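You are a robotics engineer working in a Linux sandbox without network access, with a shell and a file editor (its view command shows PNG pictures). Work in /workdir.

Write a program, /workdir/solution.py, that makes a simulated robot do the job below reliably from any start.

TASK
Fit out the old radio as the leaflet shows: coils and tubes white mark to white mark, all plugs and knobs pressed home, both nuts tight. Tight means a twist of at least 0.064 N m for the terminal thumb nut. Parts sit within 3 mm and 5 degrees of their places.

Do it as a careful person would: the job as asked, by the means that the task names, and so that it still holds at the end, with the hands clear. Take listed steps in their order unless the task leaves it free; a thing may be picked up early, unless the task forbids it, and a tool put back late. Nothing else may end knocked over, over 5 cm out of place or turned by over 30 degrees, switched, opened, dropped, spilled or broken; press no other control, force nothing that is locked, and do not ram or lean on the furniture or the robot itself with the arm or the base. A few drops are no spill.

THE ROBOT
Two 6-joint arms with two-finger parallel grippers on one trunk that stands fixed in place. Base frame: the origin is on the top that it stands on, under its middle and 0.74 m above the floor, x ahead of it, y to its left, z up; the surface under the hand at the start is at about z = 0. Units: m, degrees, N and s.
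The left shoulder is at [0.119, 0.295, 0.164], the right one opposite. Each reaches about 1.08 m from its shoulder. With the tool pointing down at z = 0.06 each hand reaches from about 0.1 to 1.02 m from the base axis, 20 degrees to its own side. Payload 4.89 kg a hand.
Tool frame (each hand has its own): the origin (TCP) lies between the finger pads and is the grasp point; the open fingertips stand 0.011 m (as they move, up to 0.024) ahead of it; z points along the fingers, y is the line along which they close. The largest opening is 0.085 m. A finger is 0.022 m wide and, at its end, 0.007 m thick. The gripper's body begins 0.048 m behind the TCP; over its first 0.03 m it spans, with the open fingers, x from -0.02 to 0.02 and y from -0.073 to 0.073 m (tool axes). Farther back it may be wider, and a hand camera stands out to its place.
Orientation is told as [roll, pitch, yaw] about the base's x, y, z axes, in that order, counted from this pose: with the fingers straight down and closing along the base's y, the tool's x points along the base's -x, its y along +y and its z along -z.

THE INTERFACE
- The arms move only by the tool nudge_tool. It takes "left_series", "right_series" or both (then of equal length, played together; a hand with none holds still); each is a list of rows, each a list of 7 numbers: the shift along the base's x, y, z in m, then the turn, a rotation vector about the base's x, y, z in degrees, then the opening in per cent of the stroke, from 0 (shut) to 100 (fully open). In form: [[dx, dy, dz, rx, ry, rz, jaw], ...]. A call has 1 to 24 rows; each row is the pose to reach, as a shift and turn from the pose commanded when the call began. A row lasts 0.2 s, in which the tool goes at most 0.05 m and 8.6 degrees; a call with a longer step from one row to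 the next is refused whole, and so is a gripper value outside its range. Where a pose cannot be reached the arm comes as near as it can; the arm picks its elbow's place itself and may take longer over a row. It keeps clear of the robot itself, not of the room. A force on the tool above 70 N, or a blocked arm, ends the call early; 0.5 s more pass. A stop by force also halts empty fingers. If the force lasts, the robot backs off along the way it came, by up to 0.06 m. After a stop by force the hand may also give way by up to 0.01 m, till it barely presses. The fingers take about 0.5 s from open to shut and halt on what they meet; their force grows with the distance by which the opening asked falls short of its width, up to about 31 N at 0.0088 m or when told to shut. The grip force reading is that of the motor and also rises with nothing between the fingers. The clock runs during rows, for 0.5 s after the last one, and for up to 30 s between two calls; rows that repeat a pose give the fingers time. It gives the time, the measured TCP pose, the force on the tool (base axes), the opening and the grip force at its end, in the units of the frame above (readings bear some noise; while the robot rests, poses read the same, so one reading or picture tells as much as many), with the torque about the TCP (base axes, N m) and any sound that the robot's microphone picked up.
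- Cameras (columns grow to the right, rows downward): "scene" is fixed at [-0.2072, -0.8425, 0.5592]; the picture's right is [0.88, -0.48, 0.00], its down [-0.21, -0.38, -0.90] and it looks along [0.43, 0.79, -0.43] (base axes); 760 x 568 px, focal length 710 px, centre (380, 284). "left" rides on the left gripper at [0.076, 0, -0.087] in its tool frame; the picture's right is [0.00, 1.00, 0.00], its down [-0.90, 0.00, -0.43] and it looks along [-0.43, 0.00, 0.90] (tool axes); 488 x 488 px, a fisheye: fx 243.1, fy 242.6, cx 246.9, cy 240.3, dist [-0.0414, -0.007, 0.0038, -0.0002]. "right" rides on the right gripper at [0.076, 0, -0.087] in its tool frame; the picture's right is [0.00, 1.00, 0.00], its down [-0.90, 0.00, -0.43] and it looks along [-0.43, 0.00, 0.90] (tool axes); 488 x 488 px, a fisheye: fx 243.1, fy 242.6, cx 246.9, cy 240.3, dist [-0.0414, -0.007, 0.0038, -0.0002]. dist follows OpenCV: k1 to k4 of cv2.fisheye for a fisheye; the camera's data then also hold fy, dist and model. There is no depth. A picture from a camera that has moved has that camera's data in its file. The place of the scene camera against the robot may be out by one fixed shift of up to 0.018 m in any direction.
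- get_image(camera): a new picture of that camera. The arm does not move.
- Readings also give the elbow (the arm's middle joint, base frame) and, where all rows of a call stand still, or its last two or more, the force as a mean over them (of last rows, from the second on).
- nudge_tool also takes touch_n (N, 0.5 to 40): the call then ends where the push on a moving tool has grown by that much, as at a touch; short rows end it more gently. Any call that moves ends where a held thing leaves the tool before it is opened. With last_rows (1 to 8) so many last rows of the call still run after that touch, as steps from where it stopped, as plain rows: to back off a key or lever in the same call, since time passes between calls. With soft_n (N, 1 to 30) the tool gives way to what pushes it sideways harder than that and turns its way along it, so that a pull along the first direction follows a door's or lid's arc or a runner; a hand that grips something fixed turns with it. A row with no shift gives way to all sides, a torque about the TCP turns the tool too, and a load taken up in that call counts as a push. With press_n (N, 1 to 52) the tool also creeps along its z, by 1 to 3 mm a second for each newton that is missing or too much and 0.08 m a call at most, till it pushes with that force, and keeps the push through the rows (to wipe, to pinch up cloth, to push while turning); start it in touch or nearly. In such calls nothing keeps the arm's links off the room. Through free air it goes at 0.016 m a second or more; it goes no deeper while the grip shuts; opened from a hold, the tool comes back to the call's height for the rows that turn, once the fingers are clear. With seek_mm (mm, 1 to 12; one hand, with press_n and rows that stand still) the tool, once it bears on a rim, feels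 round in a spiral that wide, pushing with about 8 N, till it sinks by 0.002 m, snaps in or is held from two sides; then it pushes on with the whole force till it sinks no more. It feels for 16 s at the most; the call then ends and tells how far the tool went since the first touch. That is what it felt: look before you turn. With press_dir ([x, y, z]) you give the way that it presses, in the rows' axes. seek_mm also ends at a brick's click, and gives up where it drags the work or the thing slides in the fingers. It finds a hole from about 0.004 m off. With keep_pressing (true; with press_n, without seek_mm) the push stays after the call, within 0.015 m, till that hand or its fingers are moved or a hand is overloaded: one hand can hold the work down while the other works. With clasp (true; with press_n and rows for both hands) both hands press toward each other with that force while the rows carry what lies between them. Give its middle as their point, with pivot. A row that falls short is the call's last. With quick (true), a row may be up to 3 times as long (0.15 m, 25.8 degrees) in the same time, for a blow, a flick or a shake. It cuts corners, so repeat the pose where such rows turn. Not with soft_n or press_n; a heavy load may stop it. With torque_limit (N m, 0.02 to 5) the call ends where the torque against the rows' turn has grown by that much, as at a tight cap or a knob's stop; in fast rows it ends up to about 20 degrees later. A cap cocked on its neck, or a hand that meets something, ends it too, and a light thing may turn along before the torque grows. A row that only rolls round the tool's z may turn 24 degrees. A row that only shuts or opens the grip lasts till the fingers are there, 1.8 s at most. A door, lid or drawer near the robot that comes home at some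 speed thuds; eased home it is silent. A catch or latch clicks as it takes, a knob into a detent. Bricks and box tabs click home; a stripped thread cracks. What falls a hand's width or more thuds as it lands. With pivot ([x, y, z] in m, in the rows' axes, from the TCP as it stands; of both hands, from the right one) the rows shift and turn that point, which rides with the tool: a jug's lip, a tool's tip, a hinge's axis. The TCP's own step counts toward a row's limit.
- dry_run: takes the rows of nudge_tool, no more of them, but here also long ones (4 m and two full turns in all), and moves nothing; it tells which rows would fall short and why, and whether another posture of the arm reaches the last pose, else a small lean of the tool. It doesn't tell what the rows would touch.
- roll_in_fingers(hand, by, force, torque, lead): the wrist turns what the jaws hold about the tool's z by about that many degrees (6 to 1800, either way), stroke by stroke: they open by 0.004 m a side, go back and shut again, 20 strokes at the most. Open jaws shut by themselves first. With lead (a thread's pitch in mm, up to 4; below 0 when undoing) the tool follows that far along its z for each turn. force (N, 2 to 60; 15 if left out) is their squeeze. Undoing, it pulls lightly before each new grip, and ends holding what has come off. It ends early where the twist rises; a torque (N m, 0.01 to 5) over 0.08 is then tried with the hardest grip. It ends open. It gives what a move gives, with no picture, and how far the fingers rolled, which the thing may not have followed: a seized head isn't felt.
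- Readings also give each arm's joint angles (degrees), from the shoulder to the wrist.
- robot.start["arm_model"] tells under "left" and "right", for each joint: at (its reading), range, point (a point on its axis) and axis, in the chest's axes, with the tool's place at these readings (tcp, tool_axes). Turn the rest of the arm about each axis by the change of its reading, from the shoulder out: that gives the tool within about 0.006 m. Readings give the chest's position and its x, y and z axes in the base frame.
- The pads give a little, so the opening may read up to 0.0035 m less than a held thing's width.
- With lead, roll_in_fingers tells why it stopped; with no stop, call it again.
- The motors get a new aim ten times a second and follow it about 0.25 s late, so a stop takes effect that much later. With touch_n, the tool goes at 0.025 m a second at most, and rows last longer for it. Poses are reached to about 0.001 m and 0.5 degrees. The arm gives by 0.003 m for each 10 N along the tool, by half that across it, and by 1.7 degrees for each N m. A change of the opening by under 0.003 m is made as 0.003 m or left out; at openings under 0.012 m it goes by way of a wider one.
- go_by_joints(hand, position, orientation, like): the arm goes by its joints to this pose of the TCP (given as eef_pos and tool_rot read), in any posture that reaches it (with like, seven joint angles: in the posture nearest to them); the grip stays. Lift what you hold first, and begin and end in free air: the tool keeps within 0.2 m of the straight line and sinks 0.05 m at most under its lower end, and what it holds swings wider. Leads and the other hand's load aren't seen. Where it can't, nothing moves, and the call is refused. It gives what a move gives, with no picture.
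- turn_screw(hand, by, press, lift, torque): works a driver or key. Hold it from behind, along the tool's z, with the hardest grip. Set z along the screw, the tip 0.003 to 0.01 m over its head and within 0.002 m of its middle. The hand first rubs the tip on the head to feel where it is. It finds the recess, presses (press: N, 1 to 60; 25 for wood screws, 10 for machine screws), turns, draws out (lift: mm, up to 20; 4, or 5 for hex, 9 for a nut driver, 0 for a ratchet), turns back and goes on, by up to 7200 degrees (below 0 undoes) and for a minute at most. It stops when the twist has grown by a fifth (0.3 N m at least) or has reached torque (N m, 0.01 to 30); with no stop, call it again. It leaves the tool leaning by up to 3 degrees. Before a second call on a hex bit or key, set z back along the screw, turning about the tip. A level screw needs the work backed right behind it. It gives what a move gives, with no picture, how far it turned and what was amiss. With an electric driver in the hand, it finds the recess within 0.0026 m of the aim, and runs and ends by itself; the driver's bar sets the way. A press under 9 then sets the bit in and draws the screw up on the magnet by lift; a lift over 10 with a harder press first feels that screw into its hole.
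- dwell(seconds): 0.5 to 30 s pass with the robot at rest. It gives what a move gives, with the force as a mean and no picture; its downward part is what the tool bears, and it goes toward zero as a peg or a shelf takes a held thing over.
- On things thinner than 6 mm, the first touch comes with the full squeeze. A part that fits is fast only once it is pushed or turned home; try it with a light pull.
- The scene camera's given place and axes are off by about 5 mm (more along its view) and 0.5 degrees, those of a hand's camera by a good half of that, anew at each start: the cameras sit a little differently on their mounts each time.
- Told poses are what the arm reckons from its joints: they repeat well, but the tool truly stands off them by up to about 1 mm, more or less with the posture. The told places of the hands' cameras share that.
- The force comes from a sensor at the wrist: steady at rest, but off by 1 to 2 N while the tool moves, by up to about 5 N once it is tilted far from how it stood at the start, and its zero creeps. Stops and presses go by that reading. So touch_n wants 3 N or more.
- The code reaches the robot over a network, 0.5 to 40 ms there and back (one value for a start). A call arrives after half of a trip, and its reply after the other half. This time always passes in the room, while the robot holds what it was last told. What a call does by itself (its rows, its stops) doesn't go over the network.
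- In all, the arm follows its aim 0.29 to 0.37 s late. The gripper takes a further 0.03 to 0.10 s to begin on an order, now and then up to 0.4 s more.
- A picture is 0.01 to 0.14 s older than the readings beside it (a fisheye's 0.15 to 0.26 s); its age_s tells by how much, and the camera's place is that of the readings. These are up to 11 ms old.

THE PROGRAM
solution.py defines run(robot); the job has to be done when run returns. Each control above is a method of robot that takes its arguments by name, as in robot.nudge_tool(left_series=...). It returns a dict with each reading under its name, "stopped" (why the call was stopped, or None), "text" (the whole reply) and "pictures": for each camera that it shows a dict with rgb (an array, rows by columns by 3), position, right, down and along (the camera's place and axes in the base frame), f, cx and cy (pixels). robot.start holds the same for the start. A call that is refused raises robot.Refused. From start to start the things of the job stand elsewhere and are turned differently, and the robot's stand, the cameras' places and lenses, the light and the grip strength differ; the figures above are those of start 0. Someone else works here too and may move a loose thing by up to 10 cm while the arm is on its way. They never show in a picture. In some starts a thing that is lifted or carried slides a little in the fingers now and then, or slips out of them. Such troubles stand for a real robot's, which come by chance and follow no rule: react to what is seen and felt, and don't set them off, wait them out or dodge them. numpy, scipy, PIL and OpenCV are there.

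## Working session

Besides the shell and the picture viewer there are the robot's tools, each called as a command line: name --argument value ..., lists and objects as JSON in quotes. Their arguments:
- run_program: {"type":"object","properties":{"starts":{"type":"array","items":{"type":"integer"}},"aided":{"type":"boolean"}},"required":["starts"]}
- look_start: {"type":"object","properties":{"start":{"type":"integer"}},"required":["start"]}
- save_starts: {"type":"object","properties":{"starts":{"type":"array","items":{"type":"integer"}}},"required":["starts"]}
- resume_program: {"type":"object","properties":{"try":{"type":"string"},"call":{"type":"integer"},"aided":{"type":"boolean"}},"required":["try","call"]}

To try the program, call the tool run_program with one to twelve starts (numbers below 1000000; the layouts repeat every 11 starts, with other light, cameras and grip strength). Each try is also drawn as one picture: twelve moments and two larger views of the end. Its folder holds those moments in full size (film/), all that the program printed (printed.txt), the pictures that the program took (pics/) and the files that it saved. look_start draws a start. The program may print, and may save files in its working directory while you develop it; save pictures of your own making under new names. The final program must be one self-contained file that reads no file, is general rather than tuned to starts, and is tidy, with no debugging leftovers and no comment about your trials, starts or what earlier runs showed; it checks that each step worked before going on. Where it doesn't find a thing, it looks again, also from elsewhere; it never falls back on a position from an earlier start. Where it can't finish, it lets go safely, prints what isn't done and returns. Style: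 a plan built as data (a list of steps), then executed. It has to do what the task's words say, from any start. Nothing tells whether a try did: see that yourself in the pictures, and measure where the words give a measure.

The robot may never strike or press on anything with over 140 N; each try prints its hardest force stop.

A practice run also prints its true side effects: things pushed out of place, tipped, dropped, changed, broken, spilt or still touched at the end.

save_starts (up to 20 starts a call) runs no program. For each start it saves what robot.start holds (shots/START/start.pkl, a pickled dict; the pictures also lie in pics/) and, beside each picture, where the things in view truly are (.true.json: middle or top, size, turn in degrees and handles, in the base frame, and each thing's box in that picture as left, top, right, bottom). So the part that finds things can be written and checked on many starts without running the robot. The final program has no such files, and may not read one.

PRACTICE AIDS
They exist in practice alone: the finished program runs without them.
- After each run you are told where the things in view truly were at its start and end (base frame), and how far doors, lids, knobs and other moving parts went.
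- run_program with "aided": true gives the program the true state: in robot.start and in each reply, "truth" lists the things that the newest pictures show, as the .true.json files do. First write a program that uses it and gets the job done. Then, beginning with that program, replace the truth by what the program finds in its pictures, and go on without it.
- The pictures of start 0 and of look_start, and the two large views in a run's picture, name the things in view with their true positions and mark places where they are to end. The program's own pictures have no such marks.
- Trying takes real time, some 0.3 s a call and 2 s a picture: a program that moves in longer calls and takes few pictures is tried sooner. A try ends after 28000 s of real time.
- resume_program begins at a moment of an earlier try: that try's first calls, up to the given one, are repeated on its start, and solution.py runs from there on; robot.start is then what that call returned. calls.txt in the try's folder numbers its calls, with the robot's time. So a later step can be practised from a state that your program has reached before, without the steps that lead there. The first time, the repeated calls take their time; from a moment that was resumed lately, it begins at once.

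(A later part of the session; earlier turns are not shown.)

```bash
cd /workdir && cat mk.sh && wc -l dev/*.py && cat dev/a_core.py dev/b_motion.py
```

```text
#!/bin/bash
# usage: mk.sh [experiment.py]
cd /workdir
python3 - "$@" <<'PY'
import glob,os,sys
fs=sorted(glob.glob('dev/[a-d]_*.py')+glob.glob('dev/[a-d][0-9]_*.py'),key=lambda f:os.path.basename(f).replace('_','0'))
if len(sys.argv)>1: fs+=['dev/x_util.py']+['dev/'+a for a in sys.argv[1:]]
open('solution.py','w').write(''.join(open(f).read() for f in fs))
PY
python3 -m py_compile solution.py && wc -l solution.py
   227 dev/a_core.py
   280 dev/b_motion.py
    87 dev/ba.py
    41 dev/base0.py
   165 dev/c1_vision.py
   125 dev/c2_shapes.py
   102 dev/c3_kinds.py
   126 dev/c4_chart.py
    35 dev/camlib.py
    83 dev/d1_grips.py
   194 dev/d2_scene.py
    27 dev/dv.py
    21 dev/e1.py
    55 dev/e2.py
    67 dev/e3.py
    47 dev/e4.py
    33 dev/e5.py
    43 dev/e6.py
    29 dev/fake.py
     5 dev/k6.py
    15 dev/mont.py
    41 dev/refine.py
    15 dev/sv.py
     8 dev/t1.py
    35 dev/t2.py
    37 dev/t3.py
     8 dev/t4.py
    14 dev/t5.py
     9 dev/t_blk.py
    24 dev/t_cov.py
    10 dev/t_dbg.py
    25 dev/t_dry.py
    18 dev/t_dry2.py
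    15 dev/t_grasp.py
    11 dev/t_lay.py
    30 dev/t_plug.py
    22 dev/t_plug2.py
    18 dev/t_post.py
    38 dev/t_radio.py
    24 dev/t_small.py
    21 dev/x_truth.py
    39 dev/x_util.py
  2269 total
import copy
import itertools
from dataclasses import dataclass, replace

import cv2
import numpy as np
from scipy import ndimage
from scipy.spatial.transform import Rotation

# ---------------------------------------------------------------------------------------------
# Geometry helpers (metres and degrees; a pose is a 4 x 4 matrix)
# ---------------------------------------------------------------------------------------------

MM = 0.001
X, Y, Z = np.eye(3)
DOWN = np.diag([-1.0, 1.0, -1.0])
HANDS = ("left", "right")


class Trouble(Exception):
    """A step did not work as planned."""


def other(hand):
    return "left" if hand == "right" else "right"


def norm(v):
    return np.linalg.norm(v, axis=-1)


def unit(v):
    v = np.asarray(v, float)
    return v / np.maximum(norm(v), 1e-12)[..., None]


def wrap(angle):
    return (angle + 180.0) % 360.0 - 180.0


def heading(v):
    return float(np.degrees(np.arctan2(v[1], v[0])))


def angle_between(a, b):
    return float(np.degrees(np.arccos(np.clip(unit(a) @ unit(b), -1, 1))))


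def turn(vector):
    return Rotation.from_rotvec(vector, degrees=True).as_matrix()


def turn_vector(matrix):
    return Rotation.from_matrix(matrix).as_rotvec(degrees=True)


def pose(position=(0, 0, 0), axes=None):
    result = np.eye(4)
    result[:3, 3] = position
    if axes is not None:
        result[:3, :3] = axes
    return result


def frame(position, z, x):
    """The pose whose z axis is z and whose x axis lies nearest to x."""
    z = unit(z)
    y = unit(np.cross(z, x))
    return pose(position, np.column_stack([np.cross(y, z), y, z]))


def inverse(t):
    return pose(-t[:3, :3].T @ t[:3, 3], t[:3, :3].T)


def apply(t, points):
    return np.asarray(points, float) @ t[:3, :3].T + t[:3, 3]


def shifted(t, shift):
    return pose(t[:3, 3] + shift, t[:3, :3])


def spun(t, angle):
    """The pose turned about its own z axis."""
    return t @ pose(axes=turn(Z * angle))


def backed(t, distance):
    """The pose drawn back along its own z axis."""
    return t @ pose(-distance * Z)


def pointing_down(position, yaw=0.0):
    return pose(position, turn(Z * yaw) @ DOWN)


def blend(a, b, share):
    swing = turn_vector(b[:3, :3] @ a[:3, :3].T)
    return pose(a[:3, 3] + (b[:3, 3] - a[:3, 3]) * share, turn(swing * share) @ a[:3, :3])


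def apart(a, b):
    """Distance and angle between two poses."""
    return norm(b[:3, 3] - a[:3, 3]), norm(turn_vector(b[:3, :3] @ a[:3, :3].T))


# ---------------------------------------------------------------------------------------------
# The arms: kinematics and a hull of balls
# ---------------------------------------------------------------------------------------------

STROKE = 0.085
CAMERA_MOUNT = frame((0.076, 0, -0.087), (-0.4286, 0, 0.9035), Y)


def finger_reach(gap):
    """How far the fingertips stand ahead of the TCP at an opening."""
    return np.interp(gap, [0.0, 0.02, 0.04, 0.06, 0.085], [0.024, 0.0238, 0.0222, 0.0187, 0.011])


def hand_balls(gap):
    """Balls (x, y, z, radius) in the tool frame that cover the gripper and its camera."""
    tip, half = finger_reach(gap), gap / 2
    balls = [(0, 0, z, 0.040) for z in (-0.105, -0.135)]
    balls += [(0, 0, -0.072, 0.026), (0.081, 0, -0.098, 0.023), (0.05, 0, -0.11, 0.018)]
    for side in (-1, 1):
        balls += [(x, side * (half + 0.004), tip - back, 0.0042)
                  for x in (-0.0075, 0, 0.0075) for back in (0.004, 0.012, 0.02, 0.028)]
        balls += [(x, side * (half + 0.011), tip - 0.038, 0.011) for x in (-0.005, 0.005)]
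        balls += [(0, side * (half + 0.013), tip - 0.055, 0.018),
                  (0, side * (0.032 + 0.5 * half), -0.07, 0.021),
                  (0, side * 0.03, -0.075, 0.024)]
    return np.array(balls)


class Arm:
    """A six-joint arm; the left one is the mirror image of the right one."""

    UPPER, FORE, OFFSET, WRIST, TOOL = 0.425, 0.392, 0.134, 0.1, 0.242

    def __init__(self, name, start):
        model = start["arm_model"][name]
        self.mirror = np.array([1.0, 1.0 if name == "right" else -1.0, 1.0])
        self.shoulder = (np.array(model["point"][0]) + start["chest position"]) * self.mirror
        self.limits = np.delete(np.array(model["range"]), 2, axis=0) + [1.0, -1.0]

    def links(self, joints):
        """For rows of joint angles: points along the arm, its sideways axis and the tool's pose."""
        q = np.radians(np.atleast_2d(joints))[:, :, None]
        out = np.cos(q[:, 0]) * X + np.sin(q[:, 0]) * Y
        side = np.cross(Z, out)

        def leaning(angle):
            return np.sin(angle) * out + np.cos(angle) * Z

        pitch = q[:, 1] + q[:, 2] - q[:, 3]
        elbow = self.shoulder + self.UPPER * leaning(q[:, 1])
        wrist = elbow + self.FORE * leaning(q[:, 1] + q[:, 2])
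        link = leaning(pitch + np.pi / 2)
        centre = wrist + self.OFFSET * side + self.WRIST * link
        z = np.cos(q[:, 4]) * side - np.sin(q[:, 4]) * leaning(pitch)
        x = -link * np.cos(q[:, 5]) - np.cross(z, link) * np.sin(q[:, 5])
        x, z = x * self.mirror, z * self.mirror
        tool = np.tile(np.eye(4), (len(q), 1, 1))
        tool[:, :3] = np.stack([x, np.cross(z, x), z, centre * self.mirror + self.TOOL * z], -1)
        points = [np.broadcast_to(self.shoulder, elbow.shape), elbow, wrist, centre]
        return [p * self.mirror for p in points], side * self.mirror, tool

    def tool(self, joints):
        return self.links(joints)[2][0]

    def solve(self, tool):
        """The elbow-up joint angles that reach a pose, or None."""
        x, z, tcp = (tool[:3, i] * self.mirror for i in (0, 2, 3))
        centre = tcp - self.TOOL * z - self.shoulder
        radius = np.hypot(*centre[:2])
        if radius < self.OFFSET + 0.02:
            return None
        pan = np.arctan2(centre[1], centre[0]) - np.arcsin(self.OFFSET / radius)
        out, side = np.array([[np.cos(pan), np.sin(pan), 0], [-np.sin(pan), np.cos(pan), 0]])
        pitch = np.arctan2(-z @ out, -z[2])
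        link = np.cos(pitch) * out - np.sin(pitch) * Z
        wrist = centre - self.WRIST * link
        ahead, up = wrist @ out, wrist[2]
        bend = (ahead ** 2 + up ** 2 - self.UPPER ** 2 - self.FORE ** 2) / (2 * self.UPPER * self.FORE)
        if abs(bend) > 0.97 or abs(z @ side) > 0.96:
            return None
        bend = np.arccos(bend)
        lift = np.arctan2(ahead, up) - np.arctan2(self.FORE * np.sin(bend),
                                                  self.UPPER + self.FORE * np.cos(bend))
        roll = np.arctan2(-x @ np.cross(z, link), -x @ link)
        joints = np.degrees([pan, lift, bend, lift + bend - pitch, np.arccos(z @ side), roll])
        inside = np.all(joints >= self.limits[:, 0]) and np.all(joints <= self.limits[:, 1])
        return joints if inside else None

    def balls(self, joints, gap, load=None):
        """Hulls of the shoulder with the upper arm, of the forearm with the wrist, and of the hand."""
        (shoulder, elbow, wrist, centre), side, tool = self.links(joints)

        def rod(a, b, radius, count):
            share = np.linspace(0, 1, count)[None, :, None]
            points = a[:, None] * (1 - share) + b[:, None] * share
            return np.concatenate([points, np.full_like(points[..., :1], radius)], -1)

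        bend = wrist + self.OFFSET * side
        along = tool[:, :3, 2]
        near = [rod(shoulder - 0.15 * Z, shoulder - 0.11 * Z, 0.076, 2),
                rod(shoulder - 0.07 * Z, shoulder + 0.02 * Z, 0.063, 4),
                rod(shoulder + 0.04 * side, shoulder + 0.158 * side, 0.063, 5),
                rod(shoulder + 0.138 * side, elbow + 0.138 * side, 0.053, 13),
                rod(elbow + 0.02 * side, elbow + 0.158 * side, 0.062, 5)]
        far = [rod(elbow + 0.007 * side, wrist + 0.007 * side, 0.042, 14),
               rod(wrist - 0.013 * side, bend, 0.044, 6),
               rod(bend - 0.2 * (centre - bend), centre, 0.044, 5),
               rod(centre - 0.02 * along, centre + 0.09 * along, 0.044, 5)]
        local = hand_balls(gap) if load is None else np.vstack([hand_balls(gap), load])
        hand = np.empty((len(tool), len(local), 4))
        hand[..., :3] = local[:, :3] @ tool[:, :3, :3].transpose(0, 2, 1) + tool[:, None, :3, 3]
        hand[..., 3] = local[:, 3]
        return np.concatenate(near, 1), np.concatenate(far, 1), hand


def ball_gap(a, b):
    """The least gap between two sets of balls, for each row of the first."""
    squares = (a[..., :3] ** 2).sum(-1)[..., None] + (b[..., :3] ** 2).sum(-1)[..., None, :]
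    squares -= 2 * a[..., :3] @ np.swapaxes(b[..., :3], -1, -2)
    return (np.sqrt(np.maximum(squares, 0)) - a[..., 3:] - b[..., None, :, 3]).min((-1, -2))


# ---------------------------------------------------------------------------------------------
# The room as obstacles
# ---------------------------------------------------------------------------------------------

@dataclass
class Solid:
    """A box, or with round=True a cylinder about z, given by its middle and half sizes."""
    place: np.ndarray
    half: tuple
    round: bool = False

    def distance(self, points):
        local = (points - self.place[:3, 3]) @ self.place[:3, :3]
        if self.round:
            over = np.stack([norm(local[..., :2]) - self.half[0], abs(local[..., 2]) - self.half[2]], -1)
        else:
            over = abs(local) - self.half
        return norm(np.maximum(over, 0)) + np.minimum(over.max(-1), 0)


def moved(solids, place):
    copies = [copy.copy(solid) for solid in solids]
    for solid in copies:
        solid.place = place @ solid.place
    return copies


def solid_gap(solids, balls, enough=0.03):
    """For each row of balls: its least gap to the solids, counted up to `enough`."""
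    gap = np.full(balls.shape[:-1], enough)
    x, y, z = np.moveaxis(balls[..., :3], -1, 0)
    for solid in solids:
        middle, span = solid.place[:3, 3], abs(solid.place[:3, :3]) @ solid.half + enough
        near = ((abs(z - middle[2]) < span[2] + balls[..., 3]) & (abs(x - middle[0]) < span[0] + balls[..., 3])
                & (abs(y - middle[1]) < span[1] + balls[..., 3]))
        if near.any():
            gap[near] = np.minimum(gap[near], solid.distance(balls[near][:, :3]) - balls[near][:, 3])
    return gap.min(-1)


TRUNK = [Solid(pose((0, 0, 0.05)), (0.05, 0.05, 0.05), True),
         Solid(pose((-0.01, 0, 0.1)), (0.095, 0.035, 0.035)),
         Solid(frame((-0.125, 0, 0.61), (-0.25, 0, 0.97), X), (0.04, 0.04, 0.53), True)]


class Room:
    """What the arms have to keep clear of: walls and named groups of solids."""

    def __init__(self):
        self.left_wall, self.back_wall = 0.575, 0.66
        self.solids = {}

    def gap(self, balls, without=()):
        walls = np.minimum(self.left_wall - balls[..., 1], self.back_wall - balls[..., 0])
        solids = [s for name, group in self.solids.items() if name not in without for s in group]
        return np.minimum((walls - balls[..., 3]).min(-1), solid_gap(solids + TRUNK, balls))


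# ---------------------------------------------------------------------------------------------
# Moving
# ---------------------------------------------------------------------------------------------

ROW_SHIFT, ROW_TURN, ROW_ROLL, CALL_ROWS = 0.045, 8.0, 20, 24
SELF_MARGIN = 0.02  # the robot stops by itself when its links come about this near each other
PARKING = [np.array([pan, lift, bend, lift + bend, 90.0, 0.0])
           for pan in (-10, 15, 40, 65, 90) for lift, bend in ((0, 90), (0, 60), (-20, 100), (10, 40))]


class Body:
    """The two arms: what they read, where they may go, and the calls that move them."""

    def __init__(self, robot, room):
        self.robot, self.room, self.state = robot, room, robot.start
        self.arms = {hand: Arm(hand, robot.start) for hand in HANDS}
        self.aim = {hand: self.tool(hand) for hand in HANDS}
        self.jaw = {hand: self.gap(hand) for hand in HANDS}
        self.load = dict.fromkeys(HANDS)
        self.heard = ""

    def tool(self, hand):
        axes = Rotation.from_euler("xyz", self.state[hand + "_tool_rot"], degrees=True).as_matrix()
        return pose(self.state[hand + "_eef_pos"], axes @ DOWN)

    def joints(self, hand):
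        return np.delete(self.state[hand + "_joint angles"], 2)

    def gap(self, hand):
        return self.state[hand + "_finger_gap"]

    def force(self, hand):
        return np.array(self.state[hand + "_force"])

    def hull(self, hand, joints=None, gap=None):
        joints = self.joints(hand) if joints is None else joints
        gap = max(self.gap(hand), self.jaw[hand]) if gap is None else gap
        return self.arms[hand].balls(joints, gap, self.load[hand])

    def bare_hull(self):
        """Balls over both arms as they stand, without their loads."""
        return np.vstack([np.concatenate(self.arms[hand].balls(self.joints(hand), self.gap(hand)), 1)[0]
                          for hand in HANDS])

    def clearance(self, hand, joints, gap=None, without=()):
        """For rows of joint angles: how far the arm keeps from the room, itself and the other shoulder."""
        near, far, tool = self.hull(hand, joints, gap)
        arm = np.minimum(self.room.gap(np.concatenate([near[:, 6:], far], 1)),
                         (far[..., 2] - far[..., 3]).min(-1))
        outer = np.concatenate([far[:, 10:], self.arms[hand].balls(joints, STROKE)[2]], 1)
        own = np.minimum(ball_gap(outer, near[:, :-7]), ball_gap(outer, self.hull(other(hand))[0][:, :6]))
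        return np.minimum(np.minimum(arm - 0.008, own - SELF_MARGIN), self.room.gap(tool, without))

    def spacing(self, hand, joints, others=None, gap=None):
        """For rows of joint angles: how far the arm keeps from the other one."""
        return ball_gap(np.concatenate(self.hull(hand, joints, gap), 1),
                        np.concatenate(self.hull(other(hand), others), 1))

    def room_to_move(self, hand, joints):
        tool = self.hull(hand, joints)[2]
        above = (tool[..., 2] - tool[..., 3]).min(-1)
        return np.minimum(np.minimum(self.clearance(hand, joints), above), self.spacing(hand, joints) - SELF_MARGIN)

    def track(self, hand, poses):
        """Joint angles along straight lines through the poses, or None where the arm cannot follow."""
        dense = list(poses[:1])
        for a, b in zip(poses, poses[1:]):
            shift, angle = apart(a, b)
            count = int(max(shift / 0.012, angle / 6)) + 1
            dense += [blend(a, b, (i + 1) / count) for i in range(count)]
        joints = [self.arms[hand].solve(p) for p in dense]
        if any(q is None for q in joints) or abs(np.diff(joints, axis=0)).max(initial=0) > 40:
            return None
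        return np.array(joints)

    def leeway(self, hand, poses, gap=None, without=()):
        """How far the arm would keep from everything that stays put on its way through the poses."""
        joints = self.track(hand, poses)
        return -np.inf if joints is None else self.clearance(hand, joints, gap, without).min()

    def call(self, name, **arguments):
        try:
            self.state = getattr(self.robot, name)(**arguments)
        except self.robot.Refused as reason:
            raise Trouble(f"{name} was refused: {reason}") from reason
        self.heard += str(self.state.get("heard") or "")
        return self.state["stopped"]

    def follow(self, hand, poses, **options):
        """Play poses as rows; returns why the motion was stopped, if it was."""
        for first in range(0, len(poses), CALL_ROWS):
            base, rows = self.aim[hand], []
            for target in poses[first:first + CALL_ROWS]:
                swing = turn_vector(target[:3, :3] @ base[:3, :3].T)
                opening = np.clip(100 * self.jaw[hand] / STROKE, 0, 100)
                rows.append([float(v) for v in (*(target[:3, 3] - base[:3, 3]), *swing, opening)])
            stopped = self.call("nudge_tool", **{hand + "_series": rows}, **options)
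            short = f"{hand} hand out of reach" in self.state["text"]
            self.aim[hand] = self.tool(hand) if stopped or short or "press_n" in options else target
            if short and norm(self.tool(hand)[:3, 3] - target[:3, 3]) > 0.002 and not stopped:
                raise Trouble(f"the {hand} hand fell short of its aim")
            if stopped:
                return stopped
        return None

    def slide(self, hand, target, speed=0.1, **options):
        """A straight move; returns why it was stopped, if it was."""
        start = self.aim[hand]
        shift, angle = apart(start, target)
        count = int(max(shift / min(0.2 * speed, ROW_SHIFT), angle / ROW_TURN)) + 1
        return self.follow(hand, [blend(start, target, (i + 1) / count) for i in range(count)], **options)

    def glide(self, hand, target, speed=0.1):
        """A straight move that is expected to meet nothing."""
        stopped = self.slide(hand, target, speed)
        if stopped:
            raise Trouble(f"the {hand} hand was {stopped}")

    def spin(self, hand, angle):
        """Roll the hand about its own axis."""
        count = int(abs(angle) / ROW_ROLL) + 1
        stopped = self.follow(hand, [spun(self.aim[hand], angle * (i + 1) / count) for i in range(count)])
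        if stopped:
            raise Trouble(f"the {hand} hand was {stopped}")

    def rest(self, hand, rows=2, **options):
        return self.follow(hand, [self.aim[hand]] * rows, **options)

    def grip(self, hand, gap):
        self.jaw[hand] = gap
        self.rest(hand, 4)

    def route(self, hand, goal):
        """Joint angles to pass through on a free way to the goal, or None."""
        arm, start = self.arms[hand], self.joints(hand)
        nodes = [start, goal]
        for end in (start, goal):
            tool = arm.tool(end)
            for back, rise in ((0.04, 0), (0, 0.05), (0, 0.12), (0.1, 0.05), (0, 0.22)):
                nodes.append(arm.solve(shifted(tool, rise * Z - back * tool[:3, 2])))
        for pan, (lift, bend) in itertools.product((-20, 5, 30, 55, 80), ((-15, 115), (10, 95), (0, 70))):
            nodes += [np.array([pan, lift, bend, lift + bend, 90, end[5]]) for end in (start, goal)]
        nodes = np.array([q for q in nodes if q is not None])
        slack = self.room_to_move(hand, nodes)
        need = np.minimum(0.02, slack - 0.002)
        keep = (slack > 0.02) | (np.arange(len(nodes)) < 2) | (slack > slack[:2].min() + 0.005)
        nodes, need = nodes[keep], need[keep]
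        cost = norm((nodes[:, None] - nodes[None]) * [1, 1, 0.8, 0.4, 0.4, 0.2]) + 8
        checked = set()
        while True:
            total, before = np.full(len(nodes), np.inf), np.zeros(len(nodes), int)
            total[0] = 0
            for _ in range(5):
                ways = total[:, None] + cost
                better = ways.min(0) < total
                total[better], before[better] = ways.min(0)[better], ways.argmin(0)[better]
            if np.isinf(total[1]):
                return None
            way = [1]
            while way[0] != 0:
                way.insert(0, before[way[0]])
            legs = [leg for leg in zip(way, way[1:]) if leg not in checked]
            if not legs:
                return nodes[way]
            i, j = legs[0]
            checked.add((i, j))
            count = int(norm((nodes[j] - nodes[i]) * [1, 1, 1, 0.5, 0.5, 0.2]) / 1.5) + 3
            steps = np.linspace(nodes[i], nodes[j], count)
            tcp = arm.links(steps)[2][:, :3, 3]
            allowed = np.minimum(need[i] + 0.2 * norm(tcp - tcp[0]), need[j] + 0.2 * norm(tcp - tcp[-1]))
            if np.any(self.room_to_move(hand, steps) < np.minimum(allowed, 0.02)):
                cost[i, j] = np.inf

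    def drive(self, hand, way):
        """Go through joint angles, starting and ending gently."""
        dense = np.vstack([np.linspace(a, b, 80) for a, b in zip(way, way[1:])])
        tools = self.arms[hand].links(dense)[2]
        spin = Rotation.from_matrix(tools[1:, :3, :3] @ tools[:-1, :3, :3].transpose(0, 2, 1)).magnitude()
        effort = np.max([norm(np.diff(tools[:, :3, 3], axis=0)) / ROW_SHIFT, np.degrees(spin) / ROW_TURN,
                         abs(np.diff(dense, axis=0)).max(1) / 9], 0)
        effort = np.concatenate([[0], np.cumsum(effort)])
        count = int(effort[-1]) + 2
        pace = np.array([0.5] + [1.0] * (count - 1) + [0.5])
        marks = np.cumsum(pace) / pace.sum() * effort[-1]
        joints = np.column_stack([np.interp(marks, effort, column) for column in dense.T])
        stopped = self.follow(hand, list(self.arms[hand].links(joints)[2]))
        if stopped:
            raise Trouble(f"the {hand} arm was {stopped}")

    def make_way(self, hand, joints):
        """Park the other arm so that this one has room at the given rows of joint angles."""
        idle = other(hand)
        present, now = self.spacing(hand, joints).min(), self.joints(idle)
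        if present > 0.06:
            return
        spots = [np.append(spot[:5], now[5]) for spot in PARKING]
        spots = [(min(self.spacing(hand, joints, spot).min(), 0.07), spot) for spot in spots
                 if self.room_to_move(idle, spot)[0] > 0.015]
        for space, spot in sorted(spots, key=lambda s: norm(s[1] - now) - 5000 * s[0]):
            way = self.route(idle, spot) if space > present + 0.003 else None
            if way is not None:
                self.drive(idle, way)
                return

    def travel(self, hand, target, then=(), alone=True):
        """A planned move through free air.

        With `alone`, the other arm first makes way for it and for the poses that are to follow.
        """
        needed = self.track(hand, [target, *then])
        if needed is None or self.clearance(hand, needed[0])[0] < -0.003:
            raise Trouble(f"the {hand} hand cannot reach {target[:3, 3].round(3)}")
        straight = np.linspace(self.joints(hand), needed[0], 15)
        for keep_free in (needed, np.vstack([straight, needed])):
            if alone:
                self.make_way(hand, keep_free)
            way = self.route(hand, needed[0]) if self.spacing(hand, needed).min() > 0.015 * alone else None
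            if way is not None:
                return self.drive(hand, way)
        raise Trouble(f"the {hand} arm finds no free way to {target[:3, 3].round(3)}")
```

```bash
cd /workdir && cat dev/c1_vision.py dev/c2_shapes.py dev/c3_kinds.py
```

```text
# ---------------------------------------------------------------------------------------------
# Pictures, and fitting a thing's edges to them
# ---------------------------------------------------------------------------------------------

class View:
    """A hand camera's picture, with where both hands were and what the robot hides in it."""

    def __init__(self, picture, hand, tools, balls, mounts):
        self.hand, self.tools, self.mounts = hand, tools, mounts
        self.rgb = np.asarray(picture["rgb"], np.uint8)
        self.tone = cv2.GaussianBlur(np.sqrt(self.rgb + np.float32(5)), (0, 0), 0.7)
        self.focal = np.array([picture["f"], picture["fy"]])
        self.middle = np.array([picture["cx"], picture["cy"]])
        self.lens = np.append(np.array(picture["dist"])[::-1], 1.0)
        self.depth = np.full(self.rgb.shape[:2], 9.0, np.float32)
        self.depth = self.behind(balls).depth

    def behind(self, balls):
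        """The same view, with what lies behind the balls counted as hidden."""
        view, layer = copy.copy(self), np.full_like(self.depth, 9.0)
        centres = apply(inverse(self.place()), balls[:, :3])
        ring = circle((0, 0, 0), 1, 14)[0]
        for i in np.argsort(-norm(centres)):
            distance, radius = norm(centres[i]), balls[i, 3]
            if distance > 1.3 * radius and centres[i, 2] > 0.2 * distance:
                rim = apply(frame(centres[i], centres[i], X), ring * 1.05 * radius - Z * radius ** 2 / distance)
                cv2.fillConvexPoly(layer, np.round(self.pixels(rim)).astype(np.int32), float(distance))
        view.depth = np.minimum(self.depth, layer)
        return view

    def place(self, carrier=None):
        """The camera's pose in the base frame, or in the tool frame of the hand named as carrier."""
        place = self.tools[self.hand] @ self.mounts[self.hand]
        return place if carrier is None else inverse(self.tools[carrier]) @ place

    def pixels(self, local):
        off_axis = np.maximum(norm(local[..., :2]), 1e-9)
        angle = np.arctan2(off_axis, local[..., 2])
        scale = angle * np.polyval(self.lens, angle ** 2) / off_axis
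        return local[..., :2] * scale[..., None] * self.focal + self.middle

    def sample(self, image, pixels):
        flat = pixels.reshape(-1, 2).astype(np.float32)
        padded = np.resize(flat, (len(flat) // 512 + 1, 512, 2))
        values = cv2.remap(image, padded, None, cv2.INTER_LINEAR)
        return values.reshape(-1, *image.shape[2:])[:len(flat)].reshape(*pixels.shape[:-1], *image.shape[2:])

    def sees(self, local):
        """Which points (camera frame) lie in the picture and are not hidden."""
        pixels = self.pixels(local)
        size = len(self.depth)
        inside = (norm(pixels - self.middle) < 0.5 * size) & (abs(pixels - size / 2).max(-1) < size / 2 - 6)
        cells = np.clip(np.round(pixels).astype(int), 0, size - 1)
        return inside & (self.depth[cells[..., 1], cells[..., 0]] > norm(local))


def circle(middle, radius, count):
    """Points on a level circle, and its direction at each."""
    angles = (np.arange(count) + 0.5) * 2 * np.pi / count
    out = np.stack([np.cos(angles), np.sin(angles), 0 * angles], -1)
    return np.add(middle, radius * out), np.cross(Z, out)


def stretch(a, b, count):
    """Points on a straight line, and its direction at each."""
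    return np.linspace(a, b, count + 2)[1:-1], np.tile(unit(np.subtract(b, a)), (count, 1))


def oblong(middle, half_x, half_y, count_x, count_y):
    corners = np.add(middle, np.array([(-1, -1, 0), (1, -1, 0), (1, 1, 0), (-1, 1, 0)]) * (half_x, half_y, 0))
    return [stretch(corners[i], corners[(i + 1) % 4], count_y if i % 2 else count_x) for i in range(4)]


def edge_rows(lines, contrast=0):
    """Rows of point, direction and contrast (+1: brighter on the left of the direction, -1: darker)."""
    return np.vstack([np.column_stack([p, d, np.full(len(p), contrast)]) for p, d in lines])


def sight_lines(points, eye):
    """Samples along the way from each point toward the eye."""
    steps = np.array([1.5, 3, 5, 8, 11, 15, 20, 26, 33, 41, 50, 60, 72, 86, 102]) / 1000
    return points[:, None] + unit(eye - points)[:, None] * steps[:, None]


def unblocked(points, eye, solids):
    """Which points the solids leave in sight."""
    lines, free = sight_lines(points, eye), np.ones(len(points), bool)
    for solid in solids:
        near = np.flatnonzero(free & (norm(points - solid.place[:3, 3]) < 0.11 + norm(solid.half)))
        free[near] = solid.distance(lines[near]).min(-1) > -0.0004
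    return free


def find_edges(view, local, directions, contrast, reach):
    """Search across each expected edge: its normal, how far off the edge lies (pixels), its weight."""
    pixels = view.pixels(local)
    along = unit(view.pixels(local + 1e-4 * directions) - pixels)
    normal = np.stack([-along[:, 1], along[:, 0]], -1)
    steps = np.arange(-reach - 1.5, reach + 1.51, 0.5)
    across = pixels[:, None] + steps[:, None] * normal[:, None]
    profile = np.mean([view.sample(view.tone, across + k * along[:, None]) for k in (-0.8, 0, 0.8)], 0)
    change, steps = profile[:, :-3] - profile[:, 3:], steps[:-3] + 0.75
    strength = np.where(contrast[:, None] == 0, norm(change),
                        np.maximum(change.sum(-1) * contrast[:, None], 0) / 1.7)
    middle = strength[:, 1:-1]
    peaks = (middle >= strength[:, :-2]) & (middle > strength[:, 2:])
    merit = peaks * np.minimum(middle, 2.5) * np.exp(-0.6 * (steps[1:-1] / reach) ** 2)
    best, rows = merit.argmax(1) + 1, np.arange(len(pixels))
    before, peak, after = (strength[rows, best + k] for k in (-1, 0, 1))
    offset = steps[best] + 0.25 * (before - after) / np.minimum(before - 2 * peak + after, -1e-6)
    return normal, offset, np.clip((peak - 0.35) / 0.9, 0, 1) * (merit.max(1) > 0)


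def nudged(place, change):
    return place @ pose(change[:3], turn(change[3:6]))


def fit(shape, place, views, sigma, reaches=(5, 3, 2, 1.5), carrier=None, camera_sigma=None):
    """Move a shape from `place` till its edges lie on those in the views.

    `sigma` is how far it may be off along and about its own axes. With `camera_sigma`, the first
    view's camera may be off as well. Returns the pose, the share of its edges that were found there,
    and the change to that camera.
    """
    spread = np.concatenate([sigma, np.full(6, 1e-9) if camera_sigma is None else camera_sigma]) + 1e-9
    probe = np.tile([1e-5] * 3 + [1e-2] * 3, 2)
    change, support = np.zeros(12), 0.0

    def relative(view, values):
        camera = view.place(carrier)
        if view.hand == views[0].hand:
            camera = nudged(camera, values[6:])
        return inverse(camera) @ nudged(place, values)

    for reach in reaches:
        slopes, offsets, weights = [], [], []
        for view in views:
            now = relative(view, change)
            eye = inverse(now)[:3, 3]
            edges = shape.edges(eye)
            edges = edges[view.sees(apply(now, edges[:, :3]))]
            if len(edges) == 0:
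                continue
            local = apply(now, edges[:, :3])
            normal, offset, weight = find_edges(view, local, edges[:, 3:6] @ now[:3, :3].T, edges[:, 6], reach)
            pixels, slope = view.pixels(local), np.zeros((len(edges), 12))
            for i in np.flatnonzero(spread > 1e-8):
                moved = view.pixels(apply(relative(view, change + probe * np.eye(12)[i]), edges[:, :3]))
                slope[:, i] = ((moved - pixels) * normal).sum(-1) / probe[i] * spread[i]
            slopes.append(slope)
            offsets.append(offset)
            weights.append(weight)
        if sum(map(len, offsets)) < 12:
            return place, 0.0, np.zeros(6)
        slope, offset, weight = np.vstack(slopes), np.concatenate(offsets), np.concatenate(weights)
        step = np.zeros(12)
        for width in (1.0, 0.7, 0.5, 0.4, 0.4, 0.4):
            trust = weight / (1 + ((offset - slope @ step) / (width * reach)) ** 2) ** 2 / reach
            step = np.linalg.solve(slope.T @ (slope * trust[:, None]) + np.eye(12),
                                   slope.T @ (trust * offset) - change / spread)
        change += step * spread
        support = float(np.mean(weight * np.exp(-0.5 * ((offset - slope @ step) / 0.8) ** 2)))
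    return nudged(place, change), support, change[6:]


# ---------------------------------------------------------------------------------------------
# The shapes of the radio and its parts (tables in mm)
# ---------------------------------------------------------------------------------------------

class Turned:
    """A round body about an upright axis, given by its outline as (height, radius) pairs."""

    def __init__(self, outline, at=(0, 0), spacing=2.5):
        self.heights, self.radii = np.array(outline, float).T * MM
        low, high = self.heights[0], self.heights[-1]
        self.foot = np.append(at, 0) * MM
        self.place = pose(self.foot + Z * (low + high) / 2)
        self.half = np.array([self.radii.max(), self.radii.max(), (high - low) / 2])
        self.stations = np.array([
            (z0 + (z1 - z0) * share, r0 + (r1 - r0) * share, (r1 - r0) / (z1 - z0))
            for (z0, r0), (z1, r1) in zip(outline, outline[1:]) if z1 > z0
            for share in np.linspace(0, 1, int((z1 - z0) / spacing) + 3)[1:-1]]) * (MM, MM, 1)

    def radius(self, height):
        return np.interp(height, self.heights, self.radii)

    def distance(self, points):
        local = (points - self.place[:3, 3]) @ self.place[:3, :3]
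        radius = self.radius(local[..., 2] + self.heights[0] + self.half[2])
        over = np.stack([norm(local[..., :2]) - radius, abs(local[..., 2]) - self.half[2]], -1)
        return norm(np.maximum(over, 0)) + np.minimum(over.max(-1), 0)

    def ring(self, height, radius=None, count=None):
        radius = self.radius(height * MM) if radius is None else radius * MM
        return circle(self.foot + Z * height * MM, radius, count or int(12 + radius / MM))

    def contour(self, eye):
        """Its outline as seen from the eye; rows of stretches that have none hold NaN."""
        eye = eye - self.foot
        height, radius, slope = np.tile(self.stations, (2, 1)).T
        cosine = (radius + slope * (eye[2] - height)) / max(norm(eye[:2]), 1e-6)
        swing = np.arccos(np.where(abs(cosine) < 0.95, cosine, np.nan)) * np.repeat([1, -1], len(self.stations))
        angle = np.arctan2(eye[1], eye[0]) + swing
        out = np.stack([np.cos(angle), np.sin(angle), 0 * angle], -1)
        return self.foot + radius[:, None] * out + height[:, None] * Z, unit(slope[:, None] * out + Z)


class Shape:
    """Bodies that hide what lies behind them, and the edges that show on them."""

    def __init__(self, bodies, *marks):
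        self.bodies, self.marks = bodies, np.vstack(marks)

    def lines(self, eye):
        contours = [edge_rows([body.contour(eye)]) for body in self.bodies if isinstance(body, Turned)]
        return np.vstack([self.marks] + contours)

    def edges(self, eye):
        lines = self.lines(eye)
        lines = lines[np.isfinite(lines[:, 0])]
        return lines[unblocked(lines[:, :3], eye, self.bodies)]


BOARD, SOCKET_TOP = (180, 88, 25), 41
SOCKETS = [((i - 2.5) * 56, 52) for i in range(6)]
DRUMS = [((-128, -42), 29, 51), ((-42, -42), 29, 51), ((40, -46), 19, 39)]
POSTS, COLLAR_TOP, POST_TOP = [(100, -48), (150, -48)], 37, 48
PIN_OFFSET, PIN_LENGTH, SHAFT_LENGTH = 5.66, 14, 15
BELLY = 0.063  # where along a plug it is widest


def block(x, y, half_x, half_y, top):
    return Solid(pose(np.array((x, y, top / 2)) * MM), np.array((half_x, half_y, top / 2)) * MM)


def patch(x, y, z, half_x, half_y, count_x, count_y):
    return oblong(np.array((x, y, z)) * MM, half_x * MM, half_y * MM, count_x, count_y)


def radio_shape():
    """The radio: x runs along the row of sockets, whose white marks face -y."""
    bodies, plain, bright, dark = [block(0, 0, *BOARD)], [], [], []
    for index, (x, y) in enumerate(SOCKETS):
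        bodies.append(block(x, y, 19, 19, SOCKET_TOP))
        plain += patch(x, y, SOCKET_TOP, 19, 19, 4, 4)
        bright += patch(x, y - 15.15, SOCKET_TOP + 0.1, 2.25, 4.6, 2, 2)
        (plain if index in (0, 2, 3) else bright).extend(patch(x, y - 29, BOARD[2] + 0.3, 16.3, 6.5, 5, 3))
        for u, (v, radius) in itertools.product((-1, 1), ((-1, 1.8), (1, 1.5))):
            hole = np.array((x + u * PIN_OFFSET, y + v * PIN_OFFSET, SOCKET_TOP))
            dark.append(circle(hole * MM, radius * MM, 4))
    for at, radius, top in DRUMS:
        drum = Turned([(27, radius), (top, radius)], at, 7)
        bodies += [drum, Turned([(top, 3), (top + SHAFT_LENGTH - 2, 3)], at, 4)]
        plain.append(drum.ring(top, count=30))
    for x, y in POSTS:
        post = Turned([(BOARD[2], 8.9), (28, 8.9), (28, 7), (COLLAR_TOP, 7)], (x, y), 20)
        bodies += [post, Turned([(COLLAR_TOP, 2.2), (POST_TOP - 2, 2.2)], (x, y), 4)]
        plain += [post.ring(BOARD[2], count=10), post.ring(COLLAR_TOP, count=10)]
        bright += patch(x, y - 22.1, BOARD[2] + 0.3, 14.7, 6.2, 5, 3)
    return Shape(bodies, edge_rows(plain), edge_rows(bright, 1), edge_rows(dark, -1))


def round_shape(outline, rings):
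    body = Turned(outline)
    return Shape([body], edge_rows([body.ring(*ring) for ring in rings]))


def keyed(shape):
    """A coil or tube with its pins and its white mark, which faces +x; z runs up from its foot."""
    pins = [Turned([(-PIN_LENGTH, 0.7), (2.5 - PIN_LENGTH, radius), (0, radius)],
                   (u * PIN_OFFSET, v * PIN_OFFSET), 2)
            for (u, radius), v in itertools.product(((1, 1.8), (-1, 1.3)), (-1, 1))]
    out = shape.bodies[0].radii[0] / MM + 0.2
    corners = np.array([(out, y, z) for y, z in ((2.9, 1), (2.9, 16.4), (-2.9, 16.4), (-2.9, 1))]) * MM
    mark = [stretch(a, b, count) for a, b, count in zip(corners, corners[1:], (7, 2, 7))]
    return Shape(shape.bodies + pins, shape.marks, edge_rows(mark, 1))


RADIO = radio_shape()
HOLDER = Shape([block(0, 0, 86, 60, 20)], edge_rows(patch(0, 0, 20, 86, 60, 16, 12)))
LEAFLET = [Solid(pose(axes=turn(Y * 30)) @ pose((0.04, 0, 0.153)), np.array((0.044, 0.216, 0.156)))]
COIL = round_shape([(0, 15.8), (22.5, 15.8), (22.5, 16.5), (57.5, 16.5), (57.5, 15.8), (62.3, 15.8),
                    (62.3, 18), (65.7, 18)], [(0,), (22.5, 16.5), (57.5, 16.5), (62.3, 18), (65.7,)])
TUBE = round_shape([(0, 15), (24, 15), (24, 12.4), (34, 14.4), (43.2, 16), (52, 17.3), (60, 18.4), (66, 18.3),
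                    (72, 16.2), (78, 11.8), (84, 11.3), (89, 7), (91, 0)], [(0,), (24, 15), (43.2,)])
DIAL = round_shape([(0, 35), (1.6, 35), (10, 17.3), (23, 17.3), (25, 15.3)], [(1.6, 35, 60), (25, 15.3, 30)])
KNOB = round_shape([(0, 21), (1, 21), (8, 11.6), (23, 11.6), (25, 10.2)], [(1, 21, 50), (25, 10.2, 30)])
NUT = round_shape([(0, 8.8), (10.8, 8.8)], [(0,), (10.8,), (10.8, 2.3, 8)])


# ---------------------------------------------------------------------------------------------
# Colours, and how each thing looks from above
# ---------------------------------------------------------------------------------------------

# Middle and spread of log(red / green), log(blue / green) and log(green), each counted from the mat's.
TINTS = {
    "mat": ((0.0, 0.0, -0.1), (0.07, 0.07, 0.45)),
    "red": ((1.2, 0.0, -0.5), (0.33, 0.3, 0.9)),
    "green": ((-0.52, -0.33, 0.05), (0.22, 0.22, 0.7)),
    "brown": ((0.56, -0.07, -0.4), (0.18, 0.17, 0.6)),
    "amber": ((0.38, -0.6, 0.0), (0.16, 0.33, 0.8)),
    "glass": ((0.17, 0.15, 0.15), (0.08, 0.08, 0.5)),
    "black": ((0.23, 0.08, -0.95), (0.1, 0.11, 0.5)),
    "wood": ((0.38, -0.15, 0.4), (0.11, 0.11, 0.4)),
    "board": ((0.5, 0.08, -0.2), (0.22, 0.14, 0.8)),
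    "paper": ((0.22, 0.07, 0.55), (0.09, 0.11, 0.35)),
}


def bar(low, high, outer, inner=-1):
    """A region (mm) from low to high along a thing and, on both sides, from inner to outer across it."""
    return lambda u, v: (u > low) & (u < high) & (abs(v) < outer) & (abs(v) > inner)


def band(inner, outer):
    return lambda u, v: (np.hypot(u, v) >= inner) & (np.hypot(u, v) < outer)


def coil_look(tint):
    return [(tint, bar(-8, 22, 12), 0.6), ("brown", bar(-30, -13, 11), 0.3), ("mat", bar(-30, 30, 29, 23), 0.1)]


def tube_look(base, bulb):
    return [(base, bar(-44, -23, 11), 0.3), (bulb, bar(1, 37, 11), 0.4), ("thing", bar(-44, 40, 11), 0.15),
            ("mat", bar(-44, 30, 29, 23), 0.15)]


RADIO_LOOK = [("board", bar(-175, 175, 83), 0.3), ("thing", bar(-175, 175, 83), 0.4),
              ("mat", bar(-180, 180, 108, 96), 0.2), ("mat", lambda u, v: bar(-88, 88, 200, 188)(v, u), 0.1)]
HOLDER_LOOK = [("wood", bar(-83, 83, 57), 0.3), ("thing", bar(-83, 83, 57), 0.4),
               ("mat", bar(-86, 86, 74, 66), 0.15), ("mat", lambda u, v: bar(-60, 60, 100, 92)(v, u), 0.15)]
LEAFLET_LOOK = [("paper", bar(0, 10, 205), 0.3), ("thing", bar(0, 24, 205), 0.3), ("mat", bar(-12, -2, 205), 0.2),
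                ("mat", bar(0, 14, 236, 216), 0.2)]


@dataclass(eq=False)
class Kind:
    """A kind of part. Held from above, its foot is `hold` mm from the TCP and the jaws stand `width`
    mm apart; a plug lies on its side and is picked up by its base, `base` mm wide."""
    name: str
    shape: Shape
    look: list
    hold: float
    width: float
    base: float = 0

    @property
    def length(self):
        return self.shape.bodies[0].heights[-1]

    def middle(self, place):
        return apply(place, Z * self.length / 2)

    def resting(self, middle, angle, floor=0.0):
        """Its pose when it rests on a level floor."""
        if not self.base:
            return pose((*middle[:2], floor))
        axis = turn(Z * angle) @ turn(Y * -2) @ X
        return frame((*(middle[:2] - axis[:2] * self.length / 2), floor + self.base / 2 * MM), axis, Z)

    def balls(self, place):
        """Balls that cover a part of this kind."""
        radius = self.shape.bodies[0].half[0]
        if self.base:
            balls = [(0, 0, z, 1.05 * radius) for z in np.linspace(0.002, self.length - 0.01, 7)]
        else:
            balls = [(*point, 0.007) for point in circle(0.005 * Z, radius - 0.005, 14)[0]]
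            balls.append((0, 0, self.length / 2, self.width / 2 * MM))
        balls = np.array(balls)
        return np.column_stack([apply(place, balls[:, :3]), balls[:, 3]])


GREEN_COIL = Kind("green coil", COIL, coil_look("green"), 54, 35.5, 31.5)
RED_COIL = Kind("red coil", COIL, coil_look("red"), 54, 35.5, 31.5)
DETECTOR = Kind("detector tube", TUBE, tube_look("amber", "amber"), 65, 35.5, 30.2)
AMPLIFIER = Kind("amplifier tube", TUBE, tube_look("black", "glass"), 65, 35.5, 30.2)
TUNING_DIAL = Kind("tuning dial", DIAL, [("black", band(19, 32), 0.7), ("mat", band(40, 46), 0.3)], 33.5, 33.7)
FILAMENT_KNOB = Kind("filament knob", KNOB, [("black", band(11, 19), 0.55), ("mat", band(25, 31), 0.45)], 33, 24)
THUMB_NUT = Kind("thumb nut", NUT, [("thing", band(0, 7), 0.45), ("amber", band(0, 7), 0.15),
                                    ("mat", band(13, 19), 0.4)], 25.7, 18)


@dataclass(eq=False)
class Part:
    kind: Kind
    place: np.ndarray

    @property
    def middle(self):
        return self.kind.middle(self.place)
```

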